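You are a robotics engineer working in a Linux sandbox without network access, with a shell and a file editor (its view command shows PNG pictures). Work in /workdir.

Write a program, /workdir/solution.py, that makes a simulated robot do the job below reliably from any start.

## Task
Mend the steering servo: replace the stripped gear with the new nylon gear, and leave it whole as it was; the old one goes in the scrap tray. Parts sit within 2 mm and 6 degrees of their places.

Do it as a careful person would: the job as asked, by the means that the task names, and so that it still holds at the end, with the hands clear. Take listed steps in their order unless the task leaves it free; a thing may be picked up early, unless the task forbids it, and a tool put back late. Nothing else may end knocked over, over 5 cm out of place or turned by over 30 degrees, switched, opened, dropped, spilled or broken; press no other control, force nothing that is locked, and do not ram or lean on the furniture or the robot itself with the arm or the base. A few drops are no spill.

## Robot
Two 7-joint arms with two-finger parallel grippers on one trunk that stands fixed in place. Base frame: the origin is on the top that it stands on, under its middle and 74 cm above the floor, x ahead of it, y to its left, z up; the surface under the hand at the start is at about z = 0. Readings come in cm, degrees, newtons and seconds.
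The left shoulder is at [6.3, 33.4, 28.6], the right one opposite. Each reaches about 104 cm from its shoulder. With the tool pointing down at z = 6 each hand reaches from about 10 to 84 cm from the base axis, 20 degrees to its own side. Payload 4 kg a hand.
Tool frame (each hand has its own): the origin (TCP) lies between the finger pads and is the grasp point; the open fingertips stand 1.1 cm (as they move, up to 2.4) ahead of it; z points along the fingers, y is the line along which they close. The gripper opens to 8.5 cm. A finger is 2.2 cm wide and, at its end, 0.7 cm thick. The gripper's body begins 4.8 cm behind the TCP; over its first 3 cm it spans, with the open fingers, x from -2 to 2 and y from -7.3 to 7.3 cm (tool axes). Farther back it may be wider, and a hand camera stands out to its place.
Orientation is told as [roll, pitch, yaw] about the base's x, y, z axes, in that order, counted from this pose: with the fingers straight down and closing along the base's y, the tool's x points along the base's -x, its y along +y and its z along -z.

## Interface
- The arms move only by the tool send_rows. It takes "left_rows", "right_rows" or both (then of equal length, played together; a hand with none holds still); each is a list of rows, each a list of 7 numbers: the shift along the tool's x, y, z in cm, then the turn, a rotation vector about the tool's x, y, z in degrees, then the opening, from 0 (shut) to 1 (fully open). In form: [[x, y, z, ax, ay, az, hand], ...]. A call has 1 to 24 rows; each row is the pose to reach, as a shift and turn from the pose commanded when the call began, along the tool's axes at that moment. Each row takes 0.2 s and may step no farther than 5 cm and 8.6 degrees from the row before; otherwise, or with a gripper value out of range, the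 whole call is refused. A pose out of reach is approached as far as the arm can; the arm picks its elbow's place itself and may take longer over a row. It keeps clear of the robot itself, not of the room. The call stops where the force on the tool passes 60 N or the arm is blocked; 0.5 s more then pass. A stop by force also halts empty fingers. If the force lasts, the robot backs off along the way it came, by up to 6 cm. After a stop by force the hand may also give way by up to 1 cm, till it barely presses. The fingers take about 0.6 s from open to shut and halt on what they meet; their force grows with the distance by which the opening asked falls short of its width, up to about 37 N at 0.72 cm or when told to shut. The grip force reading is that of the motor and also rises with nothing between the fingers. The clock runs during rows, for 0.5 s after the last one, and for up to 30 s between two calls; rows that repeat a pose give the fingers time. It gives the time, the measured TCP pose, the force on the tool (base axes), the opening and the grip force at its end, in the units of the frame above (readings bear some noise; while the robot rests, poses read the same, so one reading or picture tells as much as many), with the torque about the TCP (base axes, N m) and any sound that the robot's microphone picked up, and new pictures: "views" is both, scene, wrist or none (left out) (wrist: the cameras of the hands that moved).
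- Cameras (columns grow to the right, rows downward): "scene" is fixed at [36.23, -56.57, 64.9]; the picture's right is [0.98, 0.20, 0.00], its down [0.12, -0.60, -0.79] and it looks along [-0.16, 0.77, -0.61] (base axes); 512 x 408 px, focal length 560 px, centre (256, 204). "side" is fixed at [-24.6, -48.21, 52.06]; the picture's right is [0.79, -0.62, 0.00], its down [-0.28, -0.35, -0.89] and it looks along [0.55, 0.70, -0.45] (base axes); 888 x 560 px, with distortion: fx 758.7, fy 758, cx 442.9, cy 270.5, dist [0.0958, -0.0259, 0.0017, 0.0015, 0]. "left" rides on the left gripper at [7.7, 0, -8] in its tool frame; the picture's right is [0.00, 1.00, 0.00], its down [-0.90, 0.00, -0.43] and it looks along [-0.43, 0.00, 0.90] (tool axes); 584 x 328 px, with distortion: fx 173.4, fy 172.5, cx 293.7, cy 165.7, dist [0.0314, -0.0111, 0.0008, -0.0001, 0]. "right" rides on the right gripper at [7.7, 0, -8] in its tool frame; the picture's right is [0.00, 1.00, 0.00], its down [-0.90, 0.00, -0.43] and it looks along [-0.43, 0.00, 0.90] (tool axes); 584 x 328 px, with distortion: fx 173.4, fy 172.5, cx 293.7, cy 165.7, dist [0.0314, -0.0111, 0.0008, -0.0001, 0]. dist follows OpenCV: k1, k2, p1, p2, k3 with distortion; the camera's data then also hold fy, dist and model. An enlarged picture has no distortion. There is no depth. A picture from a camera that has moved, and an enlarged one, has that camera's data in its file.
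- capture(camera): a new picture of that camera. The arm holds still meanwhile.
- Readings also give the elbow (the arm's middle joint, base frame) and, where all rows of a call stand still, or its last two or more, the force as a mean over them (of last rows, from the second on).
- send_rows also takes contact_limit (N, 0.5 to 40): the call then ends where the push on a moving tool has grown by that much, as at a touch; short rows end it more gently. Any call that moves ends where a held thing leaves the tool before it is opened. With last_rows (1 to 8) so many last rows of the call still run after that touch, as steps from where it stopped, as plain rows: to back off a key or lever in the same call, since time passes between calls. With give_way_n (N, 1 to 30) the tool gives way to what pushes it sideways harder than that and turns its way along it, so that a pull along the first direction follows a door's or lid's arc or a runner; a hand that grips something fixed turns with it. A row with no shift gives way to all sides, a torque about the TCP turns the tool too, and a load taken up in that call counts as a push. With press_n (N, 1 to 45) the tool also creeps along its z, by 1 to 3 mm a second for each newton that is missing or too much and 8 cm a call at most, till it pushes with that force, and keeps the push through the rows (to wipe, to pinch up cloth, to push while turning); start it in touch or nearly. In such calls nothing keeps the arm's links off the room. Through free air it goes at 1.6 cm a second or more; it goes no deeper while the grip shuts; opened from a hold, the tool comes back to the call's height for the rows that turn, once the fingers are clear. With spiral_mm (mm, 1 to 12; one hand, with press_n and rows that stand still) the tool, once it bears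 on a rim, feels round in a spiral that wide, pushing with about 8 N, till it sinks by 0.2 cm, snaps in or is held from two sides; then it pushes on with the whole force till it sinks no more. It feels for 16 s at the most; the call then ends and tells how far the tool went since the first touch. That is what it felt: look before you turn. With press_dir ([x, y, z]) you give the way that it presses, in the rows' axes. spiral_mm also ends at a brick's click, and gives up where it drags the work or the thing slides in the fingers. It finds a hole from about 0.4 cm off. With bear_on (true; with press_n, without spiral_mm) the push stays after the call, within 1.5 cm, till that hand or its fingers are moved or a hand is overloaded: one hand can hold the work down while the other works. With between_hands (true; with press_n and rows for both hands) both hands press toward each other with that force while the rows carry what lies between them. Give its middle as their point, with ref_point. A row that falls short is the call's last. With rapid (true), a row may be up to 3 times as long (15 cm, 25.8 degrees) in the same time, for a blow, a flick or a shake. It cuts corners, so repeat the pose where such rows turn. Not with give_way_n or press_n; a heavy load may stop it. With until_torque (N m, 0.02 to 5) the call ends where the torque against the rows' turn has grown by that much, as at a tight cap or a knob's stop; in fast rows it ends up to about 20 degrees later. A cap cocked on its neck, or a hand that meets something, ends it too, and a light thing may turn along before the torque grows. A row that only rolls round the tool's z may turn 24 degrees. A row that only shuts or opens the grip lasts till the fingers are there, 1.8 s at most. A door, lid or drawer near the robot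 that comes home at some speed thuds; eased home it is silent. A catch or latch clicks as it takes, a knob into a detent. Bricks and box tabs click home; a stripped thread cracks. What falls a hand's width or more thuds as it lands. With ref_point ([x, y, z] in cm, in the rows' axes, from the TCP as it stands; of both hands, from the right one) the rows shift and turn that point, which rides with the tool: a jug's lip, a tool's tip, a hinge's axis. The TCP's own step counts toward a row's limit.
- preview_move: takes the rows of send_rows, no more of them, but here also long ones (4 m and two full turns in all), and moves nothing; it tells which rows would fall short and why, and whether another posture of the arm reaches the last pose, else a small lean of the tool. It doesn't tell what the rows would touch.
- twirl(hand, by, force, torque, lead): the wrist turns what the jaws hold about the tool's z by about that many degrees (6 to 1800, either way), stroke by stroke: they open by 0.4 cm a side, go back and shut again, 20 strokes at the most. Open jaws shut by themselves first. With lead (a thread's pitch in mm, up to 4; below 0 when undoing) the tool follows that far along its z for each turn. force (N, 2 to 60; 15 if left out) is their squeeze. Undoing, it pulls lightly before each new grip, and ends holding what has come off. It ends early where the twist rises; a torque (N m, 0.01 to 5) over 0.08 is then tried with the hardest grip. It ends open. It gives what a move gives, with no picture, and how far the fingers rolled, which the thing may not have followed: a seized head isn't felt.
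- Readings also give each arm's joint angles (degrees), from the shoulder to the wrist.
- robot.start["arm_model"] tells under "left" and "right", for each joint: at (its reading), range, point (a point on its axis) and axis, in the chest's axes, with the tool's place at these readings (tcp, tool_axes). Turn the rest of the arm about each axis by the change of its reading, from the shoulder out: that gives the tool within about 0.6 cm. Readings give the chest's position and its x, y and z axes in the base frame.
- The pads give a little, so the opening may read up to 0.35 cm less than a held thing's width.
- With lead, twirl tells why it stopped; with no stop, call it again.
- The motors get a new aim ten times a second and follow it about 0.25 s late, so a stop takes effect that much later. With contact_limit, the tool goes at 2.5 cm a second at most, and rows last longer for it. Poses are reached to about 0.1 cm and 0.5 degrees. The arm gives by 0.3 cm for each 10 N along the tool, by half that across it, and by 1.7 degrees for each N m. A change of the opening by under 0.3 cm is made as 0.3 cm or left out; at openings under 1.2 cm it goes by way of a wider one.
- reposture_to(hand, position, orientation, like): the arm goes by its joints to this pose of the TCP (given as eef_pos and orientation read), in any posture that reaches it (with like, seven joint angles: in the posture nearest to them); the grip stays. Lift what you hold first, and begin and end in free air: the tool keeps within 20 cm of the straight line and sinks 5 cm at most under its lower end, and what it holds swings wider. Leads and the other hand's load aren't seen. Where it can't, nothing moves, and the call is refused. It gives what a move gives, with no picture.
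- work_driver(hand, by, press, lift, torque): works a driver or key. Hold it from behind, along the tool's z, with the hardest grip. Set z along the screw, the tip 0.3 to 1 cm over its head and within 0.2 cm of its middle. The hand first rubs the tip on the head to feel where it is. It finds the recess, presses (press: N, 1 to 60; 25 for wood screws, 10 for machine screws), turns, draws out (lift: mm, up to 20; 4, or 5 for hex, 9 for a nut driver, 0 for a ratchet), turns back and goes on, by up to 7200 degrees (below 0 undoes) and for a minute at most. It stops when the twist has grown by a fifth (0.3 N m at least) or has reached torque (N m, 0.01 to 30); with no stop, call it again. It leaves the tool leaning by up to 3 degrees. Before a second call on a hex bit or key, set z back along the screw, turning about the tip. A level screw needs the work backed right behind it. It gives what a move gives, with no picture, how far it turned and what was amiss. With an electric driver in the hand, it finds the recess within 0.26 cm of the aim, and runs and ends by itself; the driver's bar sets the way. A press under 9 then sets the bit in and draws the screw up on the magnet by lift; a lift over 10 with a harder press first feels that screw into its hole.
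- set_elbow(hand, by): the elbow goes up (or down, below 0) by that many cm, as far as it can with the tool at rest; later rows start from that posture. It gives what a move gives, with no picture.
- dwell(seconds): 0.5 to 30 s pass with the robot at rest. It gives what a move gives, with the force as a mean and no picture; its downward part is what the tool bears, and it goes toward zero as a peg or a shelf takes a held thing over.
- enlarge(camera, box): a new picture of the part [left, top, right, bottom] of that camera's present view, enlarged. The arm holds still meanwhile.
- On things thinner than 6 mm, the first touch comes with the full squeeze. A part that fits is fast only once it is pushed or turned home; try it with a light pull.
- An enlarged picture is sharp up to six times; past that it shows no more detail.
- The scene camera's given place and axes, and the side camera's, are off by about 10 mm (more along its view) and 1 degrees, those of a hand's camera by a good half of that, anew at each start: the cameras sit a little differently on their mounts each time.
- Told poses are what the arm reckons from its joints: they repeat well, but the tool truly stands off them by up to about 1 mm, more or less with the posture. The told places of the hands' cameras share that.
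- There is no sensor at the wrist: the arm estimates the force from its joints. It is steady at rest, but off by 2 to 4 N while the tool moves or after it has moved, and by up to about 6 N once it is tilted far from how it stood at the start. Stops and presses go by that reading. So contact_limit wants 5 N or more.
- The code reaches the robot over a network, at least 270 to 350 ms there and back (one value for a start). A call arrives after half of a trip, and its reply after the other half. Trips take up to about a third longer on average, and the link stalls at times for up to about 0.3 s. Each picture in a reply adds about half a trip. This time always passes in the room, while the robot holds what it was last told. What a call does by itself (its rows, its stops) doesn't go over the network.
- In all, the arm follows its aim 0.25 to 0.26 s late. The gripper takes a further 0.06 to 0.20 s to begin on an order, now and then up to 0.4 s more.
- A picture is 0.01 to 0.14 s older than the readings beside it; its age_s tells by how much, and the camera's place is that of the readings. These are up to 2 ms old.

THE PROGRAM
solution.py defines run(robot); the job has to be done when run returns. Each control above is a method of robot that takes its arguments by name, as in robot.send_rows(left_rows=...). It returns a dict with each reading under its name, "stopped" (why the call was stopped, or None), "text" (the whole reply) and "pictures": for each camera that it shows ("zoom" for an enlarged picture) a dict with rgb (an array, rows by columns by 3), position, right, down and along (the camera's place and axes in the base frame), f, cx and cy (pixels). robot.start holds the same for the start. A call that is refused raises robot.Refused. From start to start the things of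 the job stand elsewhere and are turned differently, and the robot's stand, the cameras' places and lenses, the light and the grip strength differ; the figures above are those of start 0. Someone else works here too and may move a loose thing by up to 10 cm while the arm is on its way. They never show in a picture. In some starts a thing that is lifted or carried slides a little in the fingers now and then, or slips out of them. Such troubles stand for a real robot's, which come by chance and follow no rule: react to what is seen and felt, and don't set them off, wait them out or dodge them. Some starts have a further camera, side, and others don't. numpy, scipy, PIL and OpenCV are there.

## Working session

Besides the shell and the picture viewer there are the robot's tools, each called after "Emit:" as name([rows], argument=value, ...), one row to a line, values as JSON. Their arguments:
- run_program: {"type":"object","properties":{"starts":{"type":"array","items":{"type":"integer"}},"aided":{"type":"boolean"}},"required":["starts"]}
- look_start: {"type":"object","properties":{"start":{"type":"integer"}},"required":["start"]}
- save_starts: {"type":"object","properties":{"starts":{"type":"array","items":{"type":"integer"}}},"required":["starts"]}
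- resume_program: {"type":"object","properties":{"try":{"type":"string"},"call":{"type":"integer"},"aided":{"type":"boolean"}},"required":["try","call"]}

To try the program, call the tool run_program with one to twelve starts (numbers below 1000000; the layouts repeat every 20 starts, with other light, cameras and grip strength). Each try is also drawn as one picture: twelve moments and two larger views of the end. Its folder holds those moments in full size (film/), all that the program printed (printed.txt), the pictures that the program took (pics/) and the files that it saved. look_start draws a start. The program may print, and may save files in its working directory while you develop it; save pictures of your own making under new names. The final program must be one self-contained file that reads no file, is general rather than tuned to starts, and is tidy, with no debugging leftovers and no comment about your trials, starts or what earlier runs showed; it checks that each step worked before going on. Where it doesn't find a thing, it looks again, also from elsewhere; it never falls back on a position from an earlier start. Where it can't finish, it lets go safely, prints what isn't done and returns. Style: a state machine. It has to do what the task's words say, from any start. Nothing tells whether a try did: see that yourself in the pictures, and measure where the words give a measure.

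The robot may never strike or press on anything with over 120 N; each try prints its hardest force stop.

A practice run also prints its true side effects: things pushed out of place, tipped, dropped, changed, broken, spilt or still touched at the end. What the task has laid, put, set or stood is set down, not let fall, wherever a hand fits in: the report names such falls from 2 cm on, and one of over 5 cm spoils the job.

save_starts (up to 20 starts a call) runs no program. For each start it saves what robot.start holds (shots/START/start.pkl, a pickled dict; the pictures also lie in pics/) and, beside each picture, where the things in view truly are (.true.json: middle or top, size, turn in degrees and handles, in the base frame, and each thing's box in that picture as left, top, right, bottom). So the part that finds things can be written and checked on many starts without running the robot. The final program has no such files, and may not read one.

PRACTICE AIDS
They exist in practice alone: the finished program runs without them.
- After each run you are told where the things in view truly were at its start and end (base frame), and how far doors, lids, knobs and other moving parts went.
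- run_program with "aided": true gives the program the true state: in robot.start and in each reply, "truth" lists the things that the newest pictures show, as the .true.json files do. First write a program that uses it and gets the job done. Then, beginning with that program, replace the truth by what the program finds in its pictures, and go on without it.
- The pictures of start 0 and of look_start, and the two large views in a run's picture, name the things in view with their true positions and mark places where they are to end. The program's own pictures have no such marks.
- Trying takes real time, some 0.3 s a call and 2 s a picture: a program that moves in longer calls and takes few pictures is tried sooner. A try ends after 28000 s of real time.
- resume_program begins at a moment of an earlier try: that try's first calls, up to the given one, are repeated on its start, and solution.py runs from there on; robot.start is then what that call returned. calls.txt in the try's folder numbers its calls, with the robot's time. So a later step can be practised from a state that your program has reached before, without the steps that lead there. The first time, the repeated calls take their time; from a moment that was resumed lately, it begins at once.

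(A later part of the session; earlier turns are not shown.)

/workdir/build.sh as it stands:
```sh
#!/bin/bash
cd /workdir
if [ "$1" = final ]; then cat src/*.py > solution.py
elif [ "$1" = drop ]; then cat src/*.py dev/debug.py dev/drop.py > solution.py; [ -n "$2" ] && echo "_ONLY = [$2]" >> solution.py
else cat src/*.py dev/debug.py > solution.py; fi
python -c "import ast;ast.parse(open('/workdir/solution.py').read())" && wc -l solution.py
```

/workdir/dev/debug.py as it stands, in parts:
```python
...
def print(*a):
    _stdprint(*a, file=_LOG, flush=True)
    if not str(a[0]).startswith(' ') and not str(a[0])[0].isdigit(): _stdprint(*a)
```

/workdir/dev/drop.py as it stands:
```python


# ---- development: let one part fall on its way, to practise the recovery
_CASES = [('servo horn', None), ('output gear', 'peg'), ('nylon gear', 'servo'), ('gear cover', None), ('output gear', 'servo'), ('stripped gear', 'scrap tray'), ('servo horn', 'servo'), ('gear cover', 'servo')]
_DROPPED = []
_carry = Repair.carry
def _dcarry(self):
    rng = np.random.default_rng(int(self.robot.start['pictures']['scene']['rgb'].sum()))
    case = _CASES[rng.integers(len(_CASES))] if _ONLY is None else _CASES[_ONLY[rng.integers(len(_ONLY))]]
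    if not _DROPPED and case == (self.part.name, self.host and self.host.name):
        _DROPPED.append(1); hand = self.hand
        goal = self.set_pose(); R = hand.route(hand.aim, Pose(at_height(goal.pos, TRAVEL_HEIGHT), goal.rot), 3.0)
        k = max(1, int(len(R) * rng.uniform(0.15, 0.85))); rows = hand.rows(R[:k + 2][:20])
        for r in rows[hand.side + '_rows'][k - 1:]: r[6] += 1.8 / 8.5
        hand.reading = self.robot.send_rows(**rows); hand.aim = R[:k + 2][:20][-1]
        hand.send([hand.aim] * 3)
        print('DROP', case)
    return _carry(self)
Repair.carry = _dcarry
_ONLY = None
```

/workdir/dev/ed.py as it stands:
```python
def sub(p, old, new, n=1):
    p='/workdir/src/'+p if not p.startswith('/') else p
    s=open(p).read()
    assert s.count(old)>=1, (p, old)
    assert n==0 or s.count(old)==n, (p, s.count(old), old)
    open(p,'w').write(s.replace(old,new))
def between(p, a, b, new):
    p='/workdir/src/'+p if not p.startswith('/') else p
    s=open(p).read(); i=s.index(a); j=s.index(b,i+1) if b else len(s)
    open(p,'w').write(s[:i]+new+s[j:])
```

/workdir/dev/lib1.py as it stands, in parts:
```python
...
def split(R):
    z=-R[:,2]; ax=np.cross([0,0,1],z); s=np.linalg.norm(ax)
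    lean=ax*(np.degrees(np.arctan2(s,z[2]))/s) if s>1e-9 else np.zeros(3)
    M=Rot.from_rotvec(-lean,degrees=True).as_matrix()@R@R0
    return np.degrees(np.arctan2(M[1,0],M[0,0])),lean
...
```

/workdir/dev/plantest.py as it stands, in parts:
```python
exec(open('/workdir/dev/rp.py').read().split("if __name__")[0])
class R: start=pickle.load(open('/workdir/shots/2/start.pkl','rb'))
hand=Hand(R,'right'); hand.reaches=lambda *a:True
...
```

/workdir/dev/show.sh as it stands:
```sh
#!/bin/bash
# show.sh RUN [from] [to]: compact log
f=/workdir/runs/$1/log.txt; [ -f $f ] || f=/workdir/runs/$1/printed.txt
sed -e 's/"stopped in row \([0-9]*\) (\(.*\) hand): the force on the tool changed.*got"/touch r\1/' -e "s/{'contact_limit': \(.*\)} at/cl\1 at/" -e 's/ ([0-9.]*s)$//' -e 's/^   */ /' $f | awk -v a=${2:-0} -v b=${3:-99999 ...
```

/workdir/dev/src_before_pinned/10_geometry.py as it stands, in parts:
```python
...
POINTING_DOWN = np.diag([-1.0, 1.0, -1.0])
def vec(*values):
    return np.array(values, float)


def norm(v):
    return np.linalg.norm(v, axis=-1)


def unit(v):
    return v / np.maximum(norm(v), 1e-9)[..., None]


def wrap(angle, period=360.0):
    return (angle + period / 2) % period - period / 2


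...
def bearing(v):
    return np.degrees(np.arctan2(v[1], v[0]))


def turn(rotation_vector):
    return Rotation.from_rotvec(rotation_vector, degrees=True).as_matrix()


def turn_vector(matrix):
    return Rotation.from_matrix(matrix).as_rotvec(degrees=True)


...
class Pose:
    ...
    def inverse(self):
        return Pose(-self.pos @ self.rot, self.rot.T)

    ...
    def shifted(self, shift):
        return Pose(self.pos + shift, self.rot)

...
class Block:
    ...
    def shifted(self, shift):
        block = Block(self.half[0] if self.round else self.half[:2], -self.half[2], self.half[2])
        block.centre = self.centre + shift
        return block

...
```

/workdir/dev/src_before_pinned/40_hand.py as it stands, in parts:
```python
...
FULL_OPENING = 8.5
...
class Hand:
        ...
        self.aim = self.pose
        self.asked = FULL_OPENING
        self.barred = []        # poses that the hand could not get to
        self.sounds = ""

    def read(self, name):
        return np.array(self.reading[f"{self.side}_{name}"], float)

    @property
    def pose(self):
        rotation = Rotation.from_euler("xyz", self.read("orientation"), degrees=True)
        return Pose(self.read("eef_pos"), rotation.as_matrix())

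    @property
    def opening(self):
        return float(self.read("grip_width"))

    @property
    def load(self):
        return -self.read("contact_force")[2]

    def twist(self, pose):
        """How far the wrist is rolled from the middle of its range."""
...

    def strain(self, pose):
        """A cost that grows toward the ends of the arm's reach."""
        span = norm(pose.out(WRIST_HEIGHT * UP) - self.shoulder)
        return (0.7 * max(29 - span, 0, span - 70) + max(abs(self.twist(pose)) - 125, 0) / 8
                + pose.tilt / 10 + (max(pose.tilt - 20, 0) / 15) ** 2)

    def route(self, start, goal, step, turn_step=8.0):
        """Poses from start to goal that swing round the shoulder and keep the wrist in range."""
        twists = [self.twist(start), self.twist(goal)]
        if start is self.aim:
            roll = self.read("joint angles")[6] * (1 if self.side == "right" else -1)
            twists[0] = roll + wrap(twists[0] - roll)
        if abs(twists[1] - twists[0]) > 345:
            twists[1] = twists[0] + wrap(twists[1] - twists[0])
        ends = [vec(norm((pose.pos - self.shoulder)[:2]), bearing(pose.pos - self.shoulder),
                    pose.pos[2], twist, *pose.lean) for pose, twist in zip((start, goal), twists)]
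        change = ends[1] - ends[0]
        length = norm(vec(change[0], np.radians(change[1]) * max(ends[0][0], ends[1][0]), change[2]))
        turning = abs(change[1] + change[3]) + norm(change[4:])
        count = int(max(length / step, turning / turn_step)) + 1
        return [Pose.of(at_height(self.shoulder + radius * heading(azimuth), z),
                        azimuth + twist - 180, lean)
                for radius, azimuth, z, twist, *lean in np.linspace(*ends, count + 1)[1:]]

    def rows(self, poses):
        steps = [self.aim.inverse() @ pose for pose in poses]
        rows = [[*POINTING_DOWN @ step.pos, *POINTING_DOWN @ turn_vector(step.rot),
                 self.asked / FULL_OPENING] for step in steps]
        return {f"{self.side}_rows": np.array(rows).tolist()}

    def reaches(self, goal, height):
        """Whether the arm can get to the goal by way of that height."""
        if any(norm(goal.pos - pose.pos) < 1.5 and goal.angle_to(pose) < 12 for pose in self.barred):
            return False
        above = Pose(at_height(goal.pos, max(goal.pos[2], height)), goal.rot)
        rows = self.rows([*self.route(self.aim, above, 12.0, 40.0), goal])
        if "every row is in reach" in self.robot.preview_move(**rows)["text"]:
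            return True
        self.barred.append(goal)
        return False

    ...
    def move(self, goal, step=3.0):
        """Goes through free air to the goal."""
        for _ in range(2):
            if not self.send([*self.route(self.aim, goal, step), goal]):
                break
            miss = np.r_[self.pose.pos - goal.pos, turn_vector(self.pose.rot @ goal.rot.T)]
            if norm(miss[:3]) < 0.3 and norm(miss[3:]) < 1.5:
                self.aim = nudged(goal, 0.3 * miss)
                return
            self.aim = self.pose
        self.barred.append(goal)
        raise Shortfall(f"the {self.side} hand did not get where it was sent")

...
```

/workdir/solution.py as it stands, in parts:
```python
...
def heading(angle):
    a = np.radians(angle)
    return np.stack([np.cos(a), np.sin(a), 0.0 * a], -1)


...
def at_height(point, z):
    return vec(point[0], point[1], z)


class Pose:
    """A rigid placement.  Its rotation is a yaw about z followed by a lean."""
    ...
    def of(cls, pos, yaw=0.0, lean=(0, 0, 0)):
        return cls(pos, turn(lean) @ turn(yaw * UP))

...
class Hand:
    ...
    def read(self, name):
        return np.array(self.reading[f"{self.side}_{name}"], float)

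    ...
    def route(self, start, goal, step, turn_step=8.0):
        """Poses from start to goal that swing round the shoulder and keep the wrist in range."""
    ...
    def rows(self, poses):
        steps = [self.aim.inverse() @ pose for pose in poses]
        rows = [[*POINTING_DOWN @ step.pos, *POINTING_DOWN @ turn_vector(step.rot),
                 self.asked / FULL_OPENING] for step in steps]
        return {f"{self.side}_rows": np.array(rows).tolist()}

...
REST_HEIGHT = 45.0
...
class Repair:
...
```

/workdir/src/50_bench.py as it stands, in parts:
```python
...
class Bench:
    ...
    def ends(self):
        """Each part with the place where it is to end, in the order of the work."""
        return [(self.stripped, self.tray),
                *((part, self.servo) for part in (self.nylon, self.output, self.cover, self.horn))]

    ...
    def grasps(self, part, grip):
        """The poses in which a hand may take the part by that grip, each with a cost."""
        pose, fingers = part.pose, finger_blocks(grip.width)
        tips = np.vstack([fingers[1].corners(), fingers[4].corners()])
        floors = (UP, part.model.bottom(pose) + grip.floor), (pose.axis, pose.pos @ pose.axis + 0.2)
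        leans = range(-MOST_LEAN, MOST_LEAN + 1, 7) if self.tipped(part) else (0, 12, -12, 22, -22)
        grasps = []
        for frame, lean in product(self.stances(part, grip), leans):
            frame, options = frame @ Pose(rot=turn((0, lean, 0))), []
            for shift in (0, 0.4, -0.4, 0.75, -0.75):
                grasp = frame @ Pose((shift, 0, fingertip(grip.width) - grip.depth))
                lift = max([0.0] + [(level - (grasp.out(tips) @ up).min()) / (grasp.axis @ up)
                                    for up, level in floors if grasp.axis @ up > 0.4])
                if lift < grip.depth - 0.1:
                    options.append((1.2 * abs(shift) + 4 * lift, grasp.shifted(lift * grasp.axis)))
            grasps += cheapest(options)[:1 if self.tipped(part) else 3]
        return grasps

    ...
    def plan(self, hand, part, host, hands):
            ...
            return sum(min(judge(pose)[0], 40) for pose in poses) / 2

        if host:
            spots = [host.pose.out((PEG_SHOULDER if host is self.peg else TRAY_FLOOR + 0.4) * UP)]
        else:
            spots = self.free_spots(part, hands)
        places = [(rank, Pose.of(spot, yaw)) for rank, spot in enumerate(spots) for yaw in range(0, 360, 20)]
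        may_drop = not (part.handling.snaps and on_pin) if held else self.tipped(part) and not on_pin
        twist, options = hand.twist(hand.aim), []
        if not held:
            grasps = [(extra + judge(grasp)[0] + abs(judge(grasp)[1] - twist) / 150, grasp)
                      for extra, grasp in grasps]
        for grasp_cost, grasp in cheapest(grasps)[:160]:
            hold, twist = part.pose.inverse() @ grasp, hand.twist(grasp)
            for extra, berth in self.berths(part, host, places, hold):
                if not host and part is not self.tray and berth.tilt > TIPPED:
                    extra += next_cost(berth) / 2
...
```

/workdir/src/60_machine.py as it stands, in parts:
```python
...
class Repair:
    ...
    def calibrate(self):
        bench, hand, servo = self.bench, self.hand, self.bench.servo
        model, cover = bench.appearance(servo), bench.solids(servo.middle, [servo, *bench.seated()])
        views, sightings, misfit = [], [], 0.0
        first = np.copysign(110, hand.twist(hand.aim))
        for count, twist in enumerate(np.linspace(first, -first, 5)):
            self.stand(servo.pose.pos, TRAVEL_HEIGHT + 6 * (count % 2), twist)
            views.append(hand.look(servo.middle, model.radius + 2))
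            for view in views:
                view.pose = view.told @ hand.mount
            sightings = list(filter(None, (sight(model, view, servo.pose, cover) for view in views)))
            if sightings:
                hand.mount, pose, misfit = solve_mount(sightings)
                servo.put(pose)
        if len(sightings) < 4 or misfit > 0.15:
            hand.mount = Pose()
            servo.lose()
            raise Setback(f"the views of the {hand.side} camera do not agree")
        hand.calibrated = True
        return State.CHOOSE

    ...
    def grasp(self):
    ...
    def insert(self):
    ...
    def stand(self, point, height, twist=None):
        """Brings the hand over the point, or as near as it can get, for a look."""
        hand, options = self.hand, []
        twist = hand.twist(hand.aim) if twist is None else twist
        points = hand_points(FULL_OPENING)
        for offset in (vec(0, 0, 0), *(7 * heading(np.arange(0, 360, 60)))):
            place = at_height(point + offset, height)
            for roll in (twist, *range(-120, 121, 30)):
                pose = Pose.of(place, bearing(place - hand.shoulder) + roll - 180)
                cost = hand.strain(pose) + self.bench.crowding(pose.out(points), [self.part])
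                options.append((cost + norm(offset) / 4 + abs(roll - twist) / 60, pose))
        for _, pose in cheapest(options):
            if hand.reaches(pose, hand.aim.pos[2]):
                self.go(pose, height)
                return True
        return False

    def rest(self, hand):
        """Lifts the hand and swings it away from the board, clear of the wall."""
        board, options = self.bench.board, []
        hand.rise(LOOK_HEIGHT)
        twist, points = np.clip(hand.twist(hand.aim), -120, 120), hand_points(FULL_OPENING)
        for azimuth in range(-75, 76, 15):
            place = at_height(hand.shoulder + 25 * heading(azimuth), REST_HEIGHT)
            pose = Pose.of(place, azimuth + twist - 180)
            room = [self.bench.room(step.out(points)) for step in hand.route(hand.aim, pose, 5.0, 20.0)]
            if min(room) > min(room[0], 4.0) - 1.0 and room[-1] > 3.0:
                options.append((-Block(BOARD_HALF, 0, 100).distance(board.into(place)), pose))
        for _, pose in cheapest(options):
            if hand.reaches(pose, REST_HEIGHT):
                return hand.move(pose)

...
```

```bash
cd /workdir && python - <<'E'
import pickle, numpy as np
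np.set_printoptions(precision=1, suppress=True, linewidth=200)
for s in range(20):
    d=pickle.load(open(f'shots/{s}/start.pkl','rb'))
    if s==0: print(d.keys()); print(d['arm_model']['left']); print(d['arm_model']['right'])
    print(s, d['chest position'], d['left_eef_pos'], d['left_elbow'], d['right_eef_pos'], d['right_elbow'])
E
```

```text
dict_keys(['stopped', 'text', 't', 'left_eef_pos', 'left_orientation', 'left_contact_force', 'left_moment', 'left_grip_width', 'left_grasp_force', 'left_joint angles', 'left_elbow', 'right_eef_pos', 'right_orientation', 'right_contact_force', 'right_moment', 'right_grip_width', 'right_grasp_force', 'right_joint angles', 'right_elbow', 'chest position', 'chest axes', 'pictures', 'arm_model'])
{'at': [34.21, 29.86, 60.17, 83.93, -26.13, 81.13, -153.52], 'range': [[-175.0, 175.0], [-126.0, 126.0], [-175.0, 175.0], [2.0, 145.0], [-175.0, 175.0], [-117.0, 117.0], [-175.0, 175.0]], 'point': [[6.0, 33.0, -12.83], [6.3, 33.44, 0.0], [15.32, 28.08, 18.25], [24.2, 21.66, 36.22], [42.83, 30.36, 32.72], [52.2, 35.03, 31.08], [52.22, 34.96, 14.34]], 'axis': [[0.0, 0.0, -1.0], [0.5622, 0.827, 0.0], [0.4117, -0.2799, 0.8673], [-0.3425, 0.8344, 0.4319], [0.8833, 0.4426, -0.1546], [-0.4485, 0.8938, -0.0036], [0.0012, -0.0035, -1.0]], 'slides': [False, False, False, False, False, False, False], 'tcp': [52.24, 34.91, 0.13], 'tool_axes': [[-1.0, -0.0029, -0.0012], [-0.0029, 1.0, -0.0035], [0.0012, -0.0035, -1.0]]}
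{'at': [23.41, 21.99, -14.61, 68.42, 5.49, 90.23, 143.09], 'range': [[-175.0, 175.0], [-126.0, 126.0], [-175.0, 175.0], [2.0, 145.0], [-175.0, 175.0], [-117.0, 117.0], [-175.0, 175.0]], 'point': [[6.0, -33.0, -12.83], [6.21, -33.49, 0.0], [13.7, -30.95, 19.51], [20.54, -27.31, 39.08], [36.81, -14.27, 39.22], [45.27, -7.89, 39.27], [45.27, -7.89, 22.52]], 'axis': [[0.0, 0.0, 1.0], [-0.3973, 0.9177, 0.0], [-0.3436, -0.1487, -0.9273], [-0.599, 0.7952, 0.0944], [-0.799, -0.6014, -0.0041], [-0.6014, 0.799, -0.0012], [-0.0008, 0.0009, 1.0]], 'slides': [False, False, False, False, False, False, False], 'tcp': [45.28, -7.9, 8.32], 'tool_axes': [[-1.0, -0.001, -0.0008], [-0.001, 1.0, -0.0009], [0.0008, -0.0009, -1.0]]}
0 [-0.03, -0.01, 28.59] [52.27, 34.89, 28.69] [24.19, 21.71, 64.8] [45.29, -7.93, 36.88] [20.49, -27.3, 67.69]
1 [0.01, 0.0, 28.59] [42.74, 44.96, 30.0] [15.91, 30.89, 69.4] [37.05, 6.64, 24.06] [19.08, -17.11, 65.3]
2 [0.0, -0.01, 28.6] [48.07, 44.55, 26.59] [21.42, 31.29, 67.68] [37.56, -2.11, 29.6] [16.6, -24.28, 68.31]
3 [0.0, -0.02, 28.59] [49.08, 23.4, 29.73] [22.69, 39.49, 66.7] [41.12, -20.56, 34.16] [16.11, -39.18, 68.98]
4 [-0.02, -0.0, 28.57] [40.57, 21.68, 31.91] [12.6, 34.29, 70.1] [49.33, -22.75, 30.1] [24.9, -42.19, 65.01]
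5 [-0.0, -0.01, 28.59] [44.55, 31.19, 33.15] [23.99, 54.59, 59.89] [36.8, -7.69, 32.77] [14.61, -29.22, 69.6]
6 [0.01, 0.01, 28.57] [45.38, 41.31, 34.42] [17.5, 27.11, 68.6] [37.58, -0.14, 28.7] [16.98, -22.49, 67.8]
7 [-0.0, 0.01, 28.59] [42.02, 34.46, 30.25] [21.99, 58.62, 58.01] [37.4, -4.29, 32.58] [15.61, -26.31, 69.0]
8 [-0.01, -0.01, 28.58] [46.64, 59.06, 29.26] [23.59, 38.5, 66.4] [37.66, 0.56, 36.06] [16.3, -22.6, 68.0]
9 [0.01, -0.01, 28.59] [51.74, 43.79, 27.3] [26.71, 25.8, 64.49] [37.56, -2.55, 33.84] [15.4, -24.6, 68.7]
10 [-0.01, -0.01, 28.59] [48.71, 39.74, 34.48] [20.72, 25.5, 67.3] [37.54, -2.68, 31.98] [16.2, -24.99, 68.58]
11 [0.0, 0.02, 28.59] [37.29, 26.86, 33.38] [7.2, 33.5, 70.6] [36.15, -10.4, 35.81] [13.01, -31.39, 70.0]
12 [0.02, -0.01, 28.58] [43.06, 33.18, 32.67] [21.69, 56.08, 60.09] [37.6, 0.37, 26.89] [17.5, -21.8, 67.49]
13 [-0.01, -0.02, 28.57] [41.96, 18.83, 32.71] [19.49, 40.48, 67.7] [42.48, -17.63, 35.42] [18.21, -37.6, 68.61]
14 [0.0, -0.01, 28.57] [49.71, 21.92, 27.58] [24.17, 38.69, 66.12] [43.2, -15.71, 32.49] [18.1, -33.91, 68.89]
15 [0.0, 0.02, 28.59] [46.05, 41.39, 30.62] [18.99, 26.71, 68.1] [37.57, -2.68, 27.76] [16.51, -24.0, 68.29]
16 [0.01, 0.01, 28.59] [34.94, 29.76, 35.9] [8.6, 47.01, 68.2] [37.63, -0.21, 33.94] [16.29, -23.11, 68.21]
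17 [-0.0, 0.01, 28.57] [40.67, 21.52, 32.64] [12.71, 34.29, 70.09] [49.19, -23.08, 31.65] [25.39, -43.6, 64.42]
18 [0.0, -0.0, 28.58] [42.13, 18.37, 32.39] [15.29, 33.4, 69.6] [44.07, -13.1, 32.69] [20.81, -33.79, 67.99]
19 [-0.02, -0.0, 28.59] [44.65, 48.83, 27.83] [19.6, 32.49, 68.4] [37.62, 0.16, 35.65] [16.11, -22.7, 68.08]
```

```bash
cd /workdir && dev/show.sh 027_start102 | sed -n 1,14p; head -14 runs/027_start102/calls.txt; dev/show.sh 027_start119 | sed -n 1,14p; grep -c unreachable runs/02[34]_*/log.txt; for d in runs/02[34]_*; do echo $d $(sed -n '1,/ board /p' $d/log.txt | grep -c unreach); done
```

```text
 0.0 SURVEY right None -> None
 unreachable [12.98 56.95 45.  ] yaw 15.0 tilt 0.0
 unreachable [19.01 54.45 45.  ] yaw 0.0 tilt 0.0
 unreachable [24.19 50.48 45.  ] yaw -15.0 tilt 0.0
 unreachable [28.16 45.3  45.  ] yaw -30.0 tilt 0.0
 unreachable [30.66 39.27 45.  ] yaw -45.0 tilt 0.0
 unreachable [31.51 32.8  45.  ] yaw -60.0 tilt 0.0
 unreachable [12.98  8.65 45.  ] yaw -135.0 tilt 0.0
 unreachable [30.66 26.33 45.  ] yaw -75.0 tilt 0.0
 unreachable [19.01 11.15 45.  ] yaw -120.0 tilt 0.0
 unreachable [28.16 20.3  45.  ] yaw -90.0 tilt 0.0
 unreachable [24.19 15.12 45.  ] yaw -105.0 tilt 0.0
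 board [36.12 10.05  0.  ] yaw -128.9 tilt 0.0 rest [41.03 35.73 35.42] yaw 0.1 tilt 0.1
 0.0 SEARCH right servo -> None
1 0.3 s preview_move
2 0.7 s preview_move
3 1.1 s preview_move
4 1.4 s preview_move
5 1.8 s preview_move
6 2.1 s preview_move
7 2.5 s preview_move
8 2.8 s preview_move
9 3.2 s preview_move
10 3.6 s preview_move
11 3.9 s preview_move
12 4.3 s preview_move
13 5.6 s send_rows
14 8.3 s send_rows
 0.0 SURVEY right None -> None
 unreachable [12.98 56.99 45.  ] yaw 15.0 tilt 0.0
 unreachable [19.01 54.49 45.  ] yaw 0.0 tilt 0.0
 unreachable [24.19 50.52 45.  ] yaw -15.0 tilt 0.0
 unreachable [28.16 45.34 45.  ] yaw -30.0 tilt 0.0
 unreachable [30.66 39.31 45.  ] yaw -45.0 tilt 0.0
 unreachable [31.51 32.84 45.  ] yaw -60.0 tilt 0.0
 unreachable [12.98  8.69 45.  ] yaw -135.0 tilt 0.0
 unreachable [30.66 26.37 45.  ] yaw -75.0 tilt 0.0
 unreachable [19.01 11.19 45.  ] yaw -120.0 tilt 0.0
 unreachable [28.16 20.34 45.  ] yaw -90.0 tilt 0.0
 unreachable [24.19 15.16 45.  ] yaw -105.0 tilt 0.0
 board [30.43  6.96  0.  ] yaw -134.5 tilt 0.0 rest [39.57 37.33 33.98] yaw 0.1 tilt 0.1
 0.0 SEARCH right servo -> None
runs/023_start100/log.txt:0
runs/023_start101/log.txt:0
runs/023_start102/log.txt:11
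runs/023_start105/log.txt:0
runs/023_start108/log.txt:0
runs/023_start109/log.txt:0
runs/023_start112/log.txt:0
runs/023_start113/log.txt:0
runs/023_start114/log.txt:0
runs/023_start115/log.txt:0
runs/023_start116/log.txt:0
runs/023_start118/log.txt:0
runs/024_start119/log.txt:14
runs/024_start120/log.txt:0
runs/024_start121/log.txt:0
runs/024_start122/log.txt:0
runs/024_start123/log.txt:0
runs/024_start124/log.txt:0
runs/024_start125/log.txt:0
runs/024_start126/log.txt:0
runs/024_start127/log.txt:0
runs/024_start128/log.txt:14
runs/024_start130/log.txt:0
runs/024_start131/log.txt:0
runs/023_start100 0
runs/023_start101 0
runs/023_start102 11
runs/023_start105 0
runs/023_start108 0
runs/023_start109 0
runs/023_start112 0
runs/023_start113 0
runs/023_start114 0
runs/023_start115 0
runs/023_start116 0
runs/023_start118 0
runs/024_start119 11
runs/024_start120 0
runs/024_start121 0
runs/024_start122 0
runs/024_start123 0
runs/024_start124 0
runs/024_start125 0
runs/024_start126 0
runs/024_start127 0
runs/024_start128 0
runs/024_start130 0
runs/024_start131 0
```

```bash
cd /workdir && cat src/*.py > /tmp/base.py && cat /tmp/base.py > solution.py && cat >> solution.py <<'E'


def run(robot):
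    np.set_printoptions(precision=1, suppress=True, linewidth=200)
    r = Repair(robot); hand = r.other
    print(hand.pose.pos, hand.read("joint angles"), hand.twist(hand.aim), hand.read("elbow"))
    for azimuth, twist in ((75, 120), (75, -120), (75, 170), (30, 120)):
        pose = Pose.of(at_height(hand.shoulder + 25 * heading(azimuth), REST_HEIGHT), azimuth + twist - 180)
        R = hand.route(hand.aim, pose, 12.0, 40.0)
        t = robot.preview_move(**hand.rows([*R, pose]))["text"]
        print(azimuth, twist, [round(hand.twist(p)) for p in R], [l for l in t.split("\n") if not l.startswith(("t:", "left_", "right_", "chest"))])
E
```

```text
(no output)
```

Emit:
run_program(starts=[102,119])

```text
start 102: the program ran to its end; ended at 2 s after 4 calls; force stops 0; side effects: none; picture: runs/028_start102/film.png
truly, at the start (base frame, cm): steering servo middle [39.9, 14.8, 4.2], turned -132.0 degrees; nylon gear middle [30.4, 4.8, 1.9], turned 139.0 degrees; gear cover middle [40.0, 14.9, 6.5], turned -132.0 degrees; blue servo horn middle [38.7, 13.5, 8.5], turned -132.0 degrees; scrap tray top [23.0, -3.4, 1.5], turned -162.0 degrees; leaflet middle [49.5, -11.4, 13.3], turned -137.0 degrees; scrap tray middle [23.0, -3.4, 2.4], turned -162.0 degrees; repair board middle [36.0, 10.3, 1.4], turned -129.0 degrees; teal club t-shirt middle [69.5, 43.9, 4.3], its own corners (two of the hem, then the upper outer ends) [[77.9, 53.2, 0.9], [69.2, 41.3, 0.2], [69.0, 58.2, 0.3], [79.7, 45.3, 0.1]], the middle of its top edge [58.3, 36.7, 1.1], 13% lying open
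truly, at the end (base frame, cm): steering servo middle [39.9, 14.8, 4.2], turned -132.0 degrees; nylon gear middle [30.4, 4.8, 1.9], turned 139.0 degrees; gear cover middle [40.0, 14.9, 6.5], turned -132.0 degrees; blue servo horn middle [38.7, 13.5, 8.5], turned -132.0 degrees; scrap tray top [23.0, -3.4, 1.5], turned -162.0 degrees; leaflet middle [49.5, -11.4, 13.3], turned -137.0 degrees; scrap tray middle [23.0, -3.4, 2.4], turned -162.0 degrees; repair board middle [36.0, 10.3, 1.4], turned -129.0 degrees; teal club t-shirt middle [69.5, 43.9, 4.3], its own corners (two of the hem, then the upper outer ends) [[77.9, 53.2, 0.9], [69.2, 41.3, 0.2], [69.0, 58.2, 0.3], [79.7, 45.3, 0.1]], the middle of its top edge [58.3, 36.7, 1.1], 13% lying open
[41.  35.7 35.4] [112.5 -35.4  75.9  93.7  34.3  94.9 143.8] 175.24845824426427 [16.1 54.6 63.3]
75 120 [-154, -124, -93, -63, -32, -2, 29, 59, 90, 120] ['left hand would fall short: row 5, 6, 7, 8, 9, 10, 11 (row 5: joint 6, 7 at its end (1 is at the shoulder); short by 1.9 cm and 147.0 degrees; another posture of the arm reaches the last pose)']
75 -120 [-169, -152, -136, -120] ['every row is in reach']
75 170 [174, 173, 171, 170] ['every row is in reach']
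30 120 [-151, -117, -83, -49, -15, 18, 52, 86, 120] ['left hand would fall short: row 5, 6, 7, 8, 9, 10 (row 5: joint 6, 7 at its end (1 is at the shoulder); short by 0.9 cm and 133.0 degrees; another posture of the arm reaches the last pose)']

start 119: the program ran to its end; ended at 2 s after 4 calls; force stops 0; side effects: none; picture: runs/028_start119/film.png
truly, at the start (base frame, cm): steering servo middle [31.3, 14.5, 4.2], turned -138.0 degrees; nylon gear middle [19.0, 8.3, 1.9], turned -60.0 degrees; gear cover middle [31.5, 14.6, 6.5], turned -138.0 degrees; blue servo horn middle [30.1, 13.3, 8.5], turned -138.0 degrees; scrap tray top [27.7, -2.6, 1.5], turned -96.0 degrees; leaflet middle [51.6, -8.5, 13.3], turned -139.0 degrees; scrap tray middle [27.7, -2.6, 2.4], turned -96.0 degrees; repair board middle [30.1, 7.4, 1.4], turned -134.0 degrees; teal club t-shirt middle [69.5, 43.9, 4.3], its own corners (two of the hem, then the upper outer ends) [[77.9, 53.2, 0.9], [69.2, 41.3, 0.2], [69.0, 58.2, 0.3], [79.7, 45.3, 0.1]], the middle of its top edge [58.3, 36.7, 1.1], 13% lying open
truly, at the end (base frame, cm): steering servo middle [31.3, 14.5, 4.2], turned -138.0 degrees; nylon gear middle [19.0, 8.3, 1.9], turned -60.0 degrees; gear cover middle [31.5, 14.6, 6.5], turned -138.0 degrees; blue servo horn middle [30.1, 13.3, 8.5], turned -138.0 degrees; scrap tray top [27.7, -2.6, 1.5], turned -96.0 degrees; leaflet middle [51.6, -8.5, 13.3], turned -139.0 degrees; scrap tray middle [27.7, -2.6, 2.4], turned -96.0 degrees; repair board middle [30.1, 7.4, 1.4], turned -134.0 degrees; teal club t-shirt middle [69.5, 43.9, 4.3], its own corners (two of the hem, then the upper outer ends) [[77.9, 53.2, 0.9], [69.2, 41.3, 0.2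], [69.0, 58.2, 0.3], [79.7, 45.3, 0.1]], the middle of its top edge [58.3, 36.7, 1.1], 13% lying open
[39.6 37.3 34. ] [107.4 -36.1  73.8  97.9  34.5  92.9 144.7] 172.36577164215038 [14.2 55.9 63. ]
75 120 [-157, -126, -95, -65, -34, -3, 28, 58, 89, 120] ['left hand would fall short: row 5, 6, 7, 8, 9, 10, 11 (row 5: joint 6, 7 at its end (1 is at the shoulder); short by 1.8 cm and 146.0 degrees; another posture of the arm reaches the last pose)']
75 -120 [-171, -154, -137, -120] ['every row is in reach']
75 170 [172, 171, 171, 170] ['every row is in reach']
30 120 [-153, -119, -85, -51, -17, 17, 52, 86, 120] ['left hand would fall short: row 5, 6, 7, 8, 9, 10 (row 5: joint 6, 7 at its end (1 is at the shoulder); short by 0.9 cm and 132.0 degrees; another posture of the arm reaches the last pose)']
```

```bash
cd /workdir && python - <<'E'
import sys; sys.path.insert(0,'/workdir/dev')
from ed import *
sub('40_hand.py','''    def strain(self, pose):''','''    @property
    def roll(self):
        """The present twist, which may be more than half a turn."""
        joint = self.read("joint angles")[6] * (1 if self.side == "right" else -1)
        return joint + wrap(self.twist(self.aim) - joint)

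    def strain(self, pose):''')
between('40_hand.py','    def route(self, start, goal','        if abs(twists[1]','''    def route(self, goal, step, turn_step=8.0):
        """Poses on the way to the goal that swing round the shoulder and spare the wrist."""
        twists = [self.roll, self.twist(goal)]
''')
sub('40_hand.py','''        ends = [vec(norm((pose.pos - self.shoulder)[:2]), bearing(pose.pos - self.shoulder),
                    pose.pos[2], twist, *pose.lean) for pose, twist in zip((start, goal), twists)]
        change = ends[1] - ends[0]
        length = norm(vec(change[0], np.radians(change[1]) * max(ends[0][0], ends[1][0]), change[2]))
        turning = abs(change[1] + change[3]) + norm(change[4:])
        count = int(max(length / step, turning / turn_step)) + 1
''','''        ends = [vec(norm((pose.pos - self.shoulder)[:2]), bearing(pose.pos - self.shoulder),
                    pose.pos[2], twist, *pose.lean)
                for pose, twist in zip((self.aim, goal), twists)]
        change = ends[1] - ends[0]
        arc = np.radians(change[1]) * max(ends[0][0], ends[1][0])
        turning = abs(change[1] + change[3]) + norm(change[4:])
        count = int(max(norm(vec(change[0], arc, change[2])) / step, turning / turn_step)) + 1
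''')
between('40_hand.py','    def rows(self, poses):','    def reaches','''    def rows(self, poses):
        rows, turned = [], vec(0, 0, 0)
        for step in (self.aim.inverse() @ pose for pose in poses):
            short = turn_vector(step.rot)
            turned = min(short, short - 360 * unit(short), key=lambda way: norm(way - turned))
            rows.append([*POINTING_DOWN @ step.pos, *POINTING_DOWN @ turned,
                         self.asked / FULL_OPENING])
        return {f"{self.side}_rows": np.array(rows).tolist()}

''')
sub('40_hand.py','self.route(self.aim, above,','self.route(above,')
sub('40_hand.py','self.route(self.aim, goal, step)','self.route(goal, step)')
sub('60_machine.py','hand.route(hand.aim, pose, 5.0, 20.0)','hand.route(pose, 5.0, 20.0)')
sub('60_machine.py','np.clip(hand.twist(hand.aim), -120, 120)','np.clip(hand.roll, -120, 120)')
sub('60_machine.py','np.copysign(110, hand.twist(hand.aim))','np.copysign(110, hand.roll)')
sub('60_machine.py','twist = hand.twist(hand.aim) if twist is None else twist','twist = np.clip(hand.roll, -170, 170) if twist is None else twist')
sub('50_bench.py','twist, options = hand.twist(hand.aim), []','twist, options = hand.roll, []')
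sub('50_bench.py','''                    options.append((1.2 * abs(shift) + 4 * lift, grasp.shifted(lift * grasp.axis)))''',
'''                    cost = 1.2 * abs(shift) + 4 * lift + 8 * abs(frame.rot[2, 1])
                    options.append((cost, grasp.shifted(lift * grasp.axis)))''')
sub('/workdir/dev/drop.py','hand.route(hand.aim, Pose','hand.route(Pose')
E
grep -n "route(\|twist(hand.aim" src/*.py dev/*.py | grep -v src_before; cat dev/plantest.py | head -60
```

```text
src/40_hand.py:91:    def route(self, goal, step, turn_step=8.0):
src/40_hand.py:121:        rows = self.rows([*self.route(above, 12.0, 40.0), goal])
src/40_hand.py:144:            if not self.send([*self.route(goal, step), goal]):
src/60_machine.py:374:            room = [self.bench.room(step.out(points)) for step in hand.route(pose, 5.0, 20.0)]
dev/drop.py:12:        goal = self.set_pose(); R = hand.route(Pose(at_height(goal.pos, TRAVEL_HEIGHT), goal.rot), 3.0)
exec(open('/workdir/dev/rp.py').read().split("if __name__")[0])
class R: start=pickle.load(open('/workdir/shots/2/start.pkl','rb'))
hand=Hand(R,'right'); hand.reaches=lambda *a:True
B.board=Pose.of((35.8,9.6,0),-129.9); B.servo.put(Pose.of((40,15,1.1),-130)); B.tray.put(Pose.of((24,-3,1.1),18)); B.peg.put(Pose((27,7,1.1)))
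B.nylon.put(Pose((30.4,4.9,1.1)))
def pitch(p): return np.degrees(np.arctan2(-p.rot[2,0],p.rot[2,2]))
def show(part,host,rot,spot=(31,12,1.1)):
    for p in (B.horn,B.cover,B.output): p.lose()
    part.put(part.model.lying(rot,vec(*spot))); print('==',part.name,'tilt %.0f'%part.pose.tilt)
    for k in range(5):
        t=time.time()
        for h in dict.fromkeys([host,None]):
            w=B.plan(hand,part,h,[hand])
            if w: break
        if not w: print('  NO WAY'); break
        g=part.pose@w.grasp; b=h.pose.upright@w.berth if h else w.berth; goal=b@w.grasp
        print('  -> %s w %.2f pick pitch %.0f z %.2f; place pitch %.0f z %.2f lift %.1f tilt %.0f at %s; centre in hand %s  %.1fs'%(h and h.name,w.width,pitch(g),g.pos[2],pitch(goal),goal.pos[2],w.lift,b.tilt,b.out(part.model.middle),w.grasp.into(part.handling.grip.height*UP)+fingertip(w.width)*UP,time.time()-t))
        if h: break
        fall={66:34,78:50}.get(round(b.tilt),round(b.tilt))
        part.put(part.model.lying(turn(unit(b.lean)*(fall-b.tilt))@b.rot,at_height(b.out(part.model.middle),1.1)))
    part.lose()
T=lambda yaw,tilt,h=0: turn(yaw*UP)@turn(tilt*heading(h))
show(B.horn,B.servo,T(20,180)); show(B.horn,B.servo,T(70,50)); show(B.output,B.servo,T(10,115),(21,11,0)); show(B.output,B.servo,T(100,180))
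show(B.stripped,B.tray,T(100,138)); show(B.stripped,B.tray,T(100,180))
show(B.nylon,B.servo,T(0,180)); show(B.nylon,B.servo,T(200,34)); show(B.nylon,B.servo,T(200,90)); show(B.nylon,B.servo,T(200,0))
show(B.cover,B.servo,T(50,180),(30,8,1.1)); show(B.cover,B.servo,T(50,90),(30,8,1.1)); show(B.cover,B.servo,T(50,0),(30,8,1.1))
```

```bash
cd /workdir && ./build.sh && python dev/plantest.py 2>&1 | cut -c1-200; python dev/plan103.py 2>&1 | tail -5 | cut -c1-200
```

```text
1924 solution.py
== servo horn tilt 180
  -> None w 1.28 pick pitch 56 z 3.94; place pitch -46 z 3.22 lift 0.6 tilt 78 at [47.96 24.5   2.32]; centre in hand [ 1.4  -0.   -0.21]  3.1s
  -> servo w 2.58 pick pitch 28 z 3.95; place pitch -22 z 10.71 lift 0.0 tilt 0 at [38.91 13.7   8.52]; centre in hand [0.   0.   0.46]  0.2s
== servo horn tilt 50
  -> servo w 2.58 pick pitch 28 z 3.95; place pitch -22 z 10.71 lift 0.0 tilt 0 at [38.91 13.7   8.52]; centre in hand [-0.    0.    0.46]  0.2s
== output gear tilt 115
  -> None w 2.30 pick pitch 42 z 2.84; place pitch -16 z 3.90 lift 0.0 tilt 57 at [47.62 24.3   2.47]; centre in hand [0.4 0.  0.6]  11.3s
  -> servo w 2.30 pick pitch 35 z 3.89; place pitch -22 z 8.59 lift 0.0 tilt 0 at [38.91 13.7   7.12]; centre in hand [0.   0.   0.44]  0.3s
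== output gear tilt 180
  -> None w 2.30 pick pitch 35 z 4.54; place pitch -30 z 3.90 lift 0.0 tilt 115 at [47.62 24.3   2.2 ]; centre in hand [0.  0.  0.6]  4.6s
  -> None w 2.30 pick pitch 21 z 4.02; place pitch -37 z 3.72 lift 0.0 tilt 57 at [47.62 24.3   2.47]; centre in hand [ 0.  -0.   0.6]  10.6s
  -> servo w 2.30 pick pitch 35 z 3.89; place pitch -22 z 8.59 lift 0.0 tilt 0 at [38.91 13.7   7.12]; centre in hand [0.   0.   0.44]  0.3s
== stripped gear tilt 138
  -> scrap tray w 2.30 pick pitch -0 z 4.03; place pitch 0 z 4.83 lift 0.0 tilt 138 at [24.   -3.    2.85]; centre in hand [ 0.   -0.    0.48]  6.3s
== stripped gear tilt 180
  -> scrap tray w 2.30 pick pitch -0 z 3.91; place pitch -0 z 4.71 lift 0.0 tilt 180 at [24.  -3.   2.7]; centre in hand [0.   0.   0.48]  2.1s
== nylon gear tilt 180
  -> None w 2.30 pick pitch -14 z 3.89; place pitch 28 z 3.84 lift 0.0 tilt 138 at [34.14  4.28  2.05]; centre in hand [-0.   -0.    0.45]  5.1s
  -> None w 2.30 pick pitch -42 z 3.81; place pitch 30 z 3.80 lift 0.0 tilt 66 at [34.14  4.28  2.38]; centre in hand [-0.4  -0.    0.48]  10.9s
  -> servo w 2.30 pick pitch -35 z 3.99; place pitch -1 z 8.12 lift 0.0 tilt 0 at [40.  15.   6.3]; centre in hand [-0.75 -0.    0.48]  0.5s
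== nylon gear tilt 34
  -> servo w 2.30 pick pitch -28 z 3.99; place pitch 6 z 8.19 lift 0.0 tilt 0 at [40.  15.   6.3]; centre in hand [-0.4  -0.    0.35]  0.5s
== nylon gear tilt 90
  -> None w 2.30 pick pitch -7 z 4.26; place pitch 17 z 4.17 lift 0.0 tilt 66 at [34.14  4.28  2.38]; centre in hand [-0.   -0.    0.48]  6.9s
  -> servo w 2.30 pick pitch -35 z 3.99; place pitch -1 z 8.12 lift 0.0 tilt 0 at [40.  15.   6.3]; centre in hand [-0.75  0.    0.48]  0.5s
== nylon gear tilt 0
  -> servo w 2.30 pick pitch -0 z 3.71; place pitch -0 z 8.11 lift 0.0 tilt 0 at [40.  15.   6.3]; centre in hand [-0.4  -0.    0.48]  0.6s
== gear cover tilt 180
  -> None w 3.50 pick pitch 42 z 3.75; place pitch -48 z 5.61 lift 0.0 tilt 90 at [34.29  2.71  5.11]; centre in hand [ 0.75 -0.    0.72]  2.2s
  -> None w 3.50 pick pitch 42 z 5.81; place pitch -48 z 3.77 lift 0.3 tilt 0 at [32.44  7.52  2.31]; centre in hand [-0.4 -0.   1. ]  3.8s
  -> servo w 3.50 pick pitch 0 z 3.90; place pitch 0 z 7.98 lift 0.0 tilt 0 at [40.13 15.15  6.38]; centre in hand [ 0.4 -0.   1. ]  0.0s
== gear cover tilt 90
  -> None w 8.02 pick pitch -35 z 2.99; place pitch 55 z 2.98 lift 0.3 tilt 0 at [34.29  2.71  2.31]; centre in hand [ 0.24 -0.    0.96]  3.7s
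  -> servo w 3.50 pick pitch -0 z 3.90; place pitch -0 z 7.98 lift 0.0 tilt 0 at [40.13 15.15  6.38]; centre in hand [-0. -0.  1.]  0.0s
== gear cover tilt 0
  -> servo w 3.50 pick pitch -0 z 3.90; place pitch -0 z 7.98 lift 0.0 tilt 0 at [40.13 15.15  6.38]; centre in hand [-0.4  0.   1. ]  0.0s
   w 2.58 lean -7 yaw -80 tilt 25 hold tilt 58 extra 6.6 strain 2.6 crowd 108.0 twist 27 board gap 0.55
   w 2.58 lean -0 yaw -78 tilt 24 hold tilt 51 extra 6.0 strain 2.5 crowd 108.6 twist 29 board gap 0.30
   w 2.58 lean -7 yaw -113 tilt 25 hold tilt 58 extra 6.6 strain 2.6 crowd 109.0 twist -5 board gap -0.55
   w 2.58 lean -0 yaw -115 tilt 24 hold tilt 51 extra 6.0 strain 2.5 crowd 108.6 twist -6 board gap -0.48
(2.58, '[18.98  9.57  3.  ] yaw -89.3 tilt 18.5', '[20.42  2.75  2.19] yaw -107.8 tilt 78.0')
```

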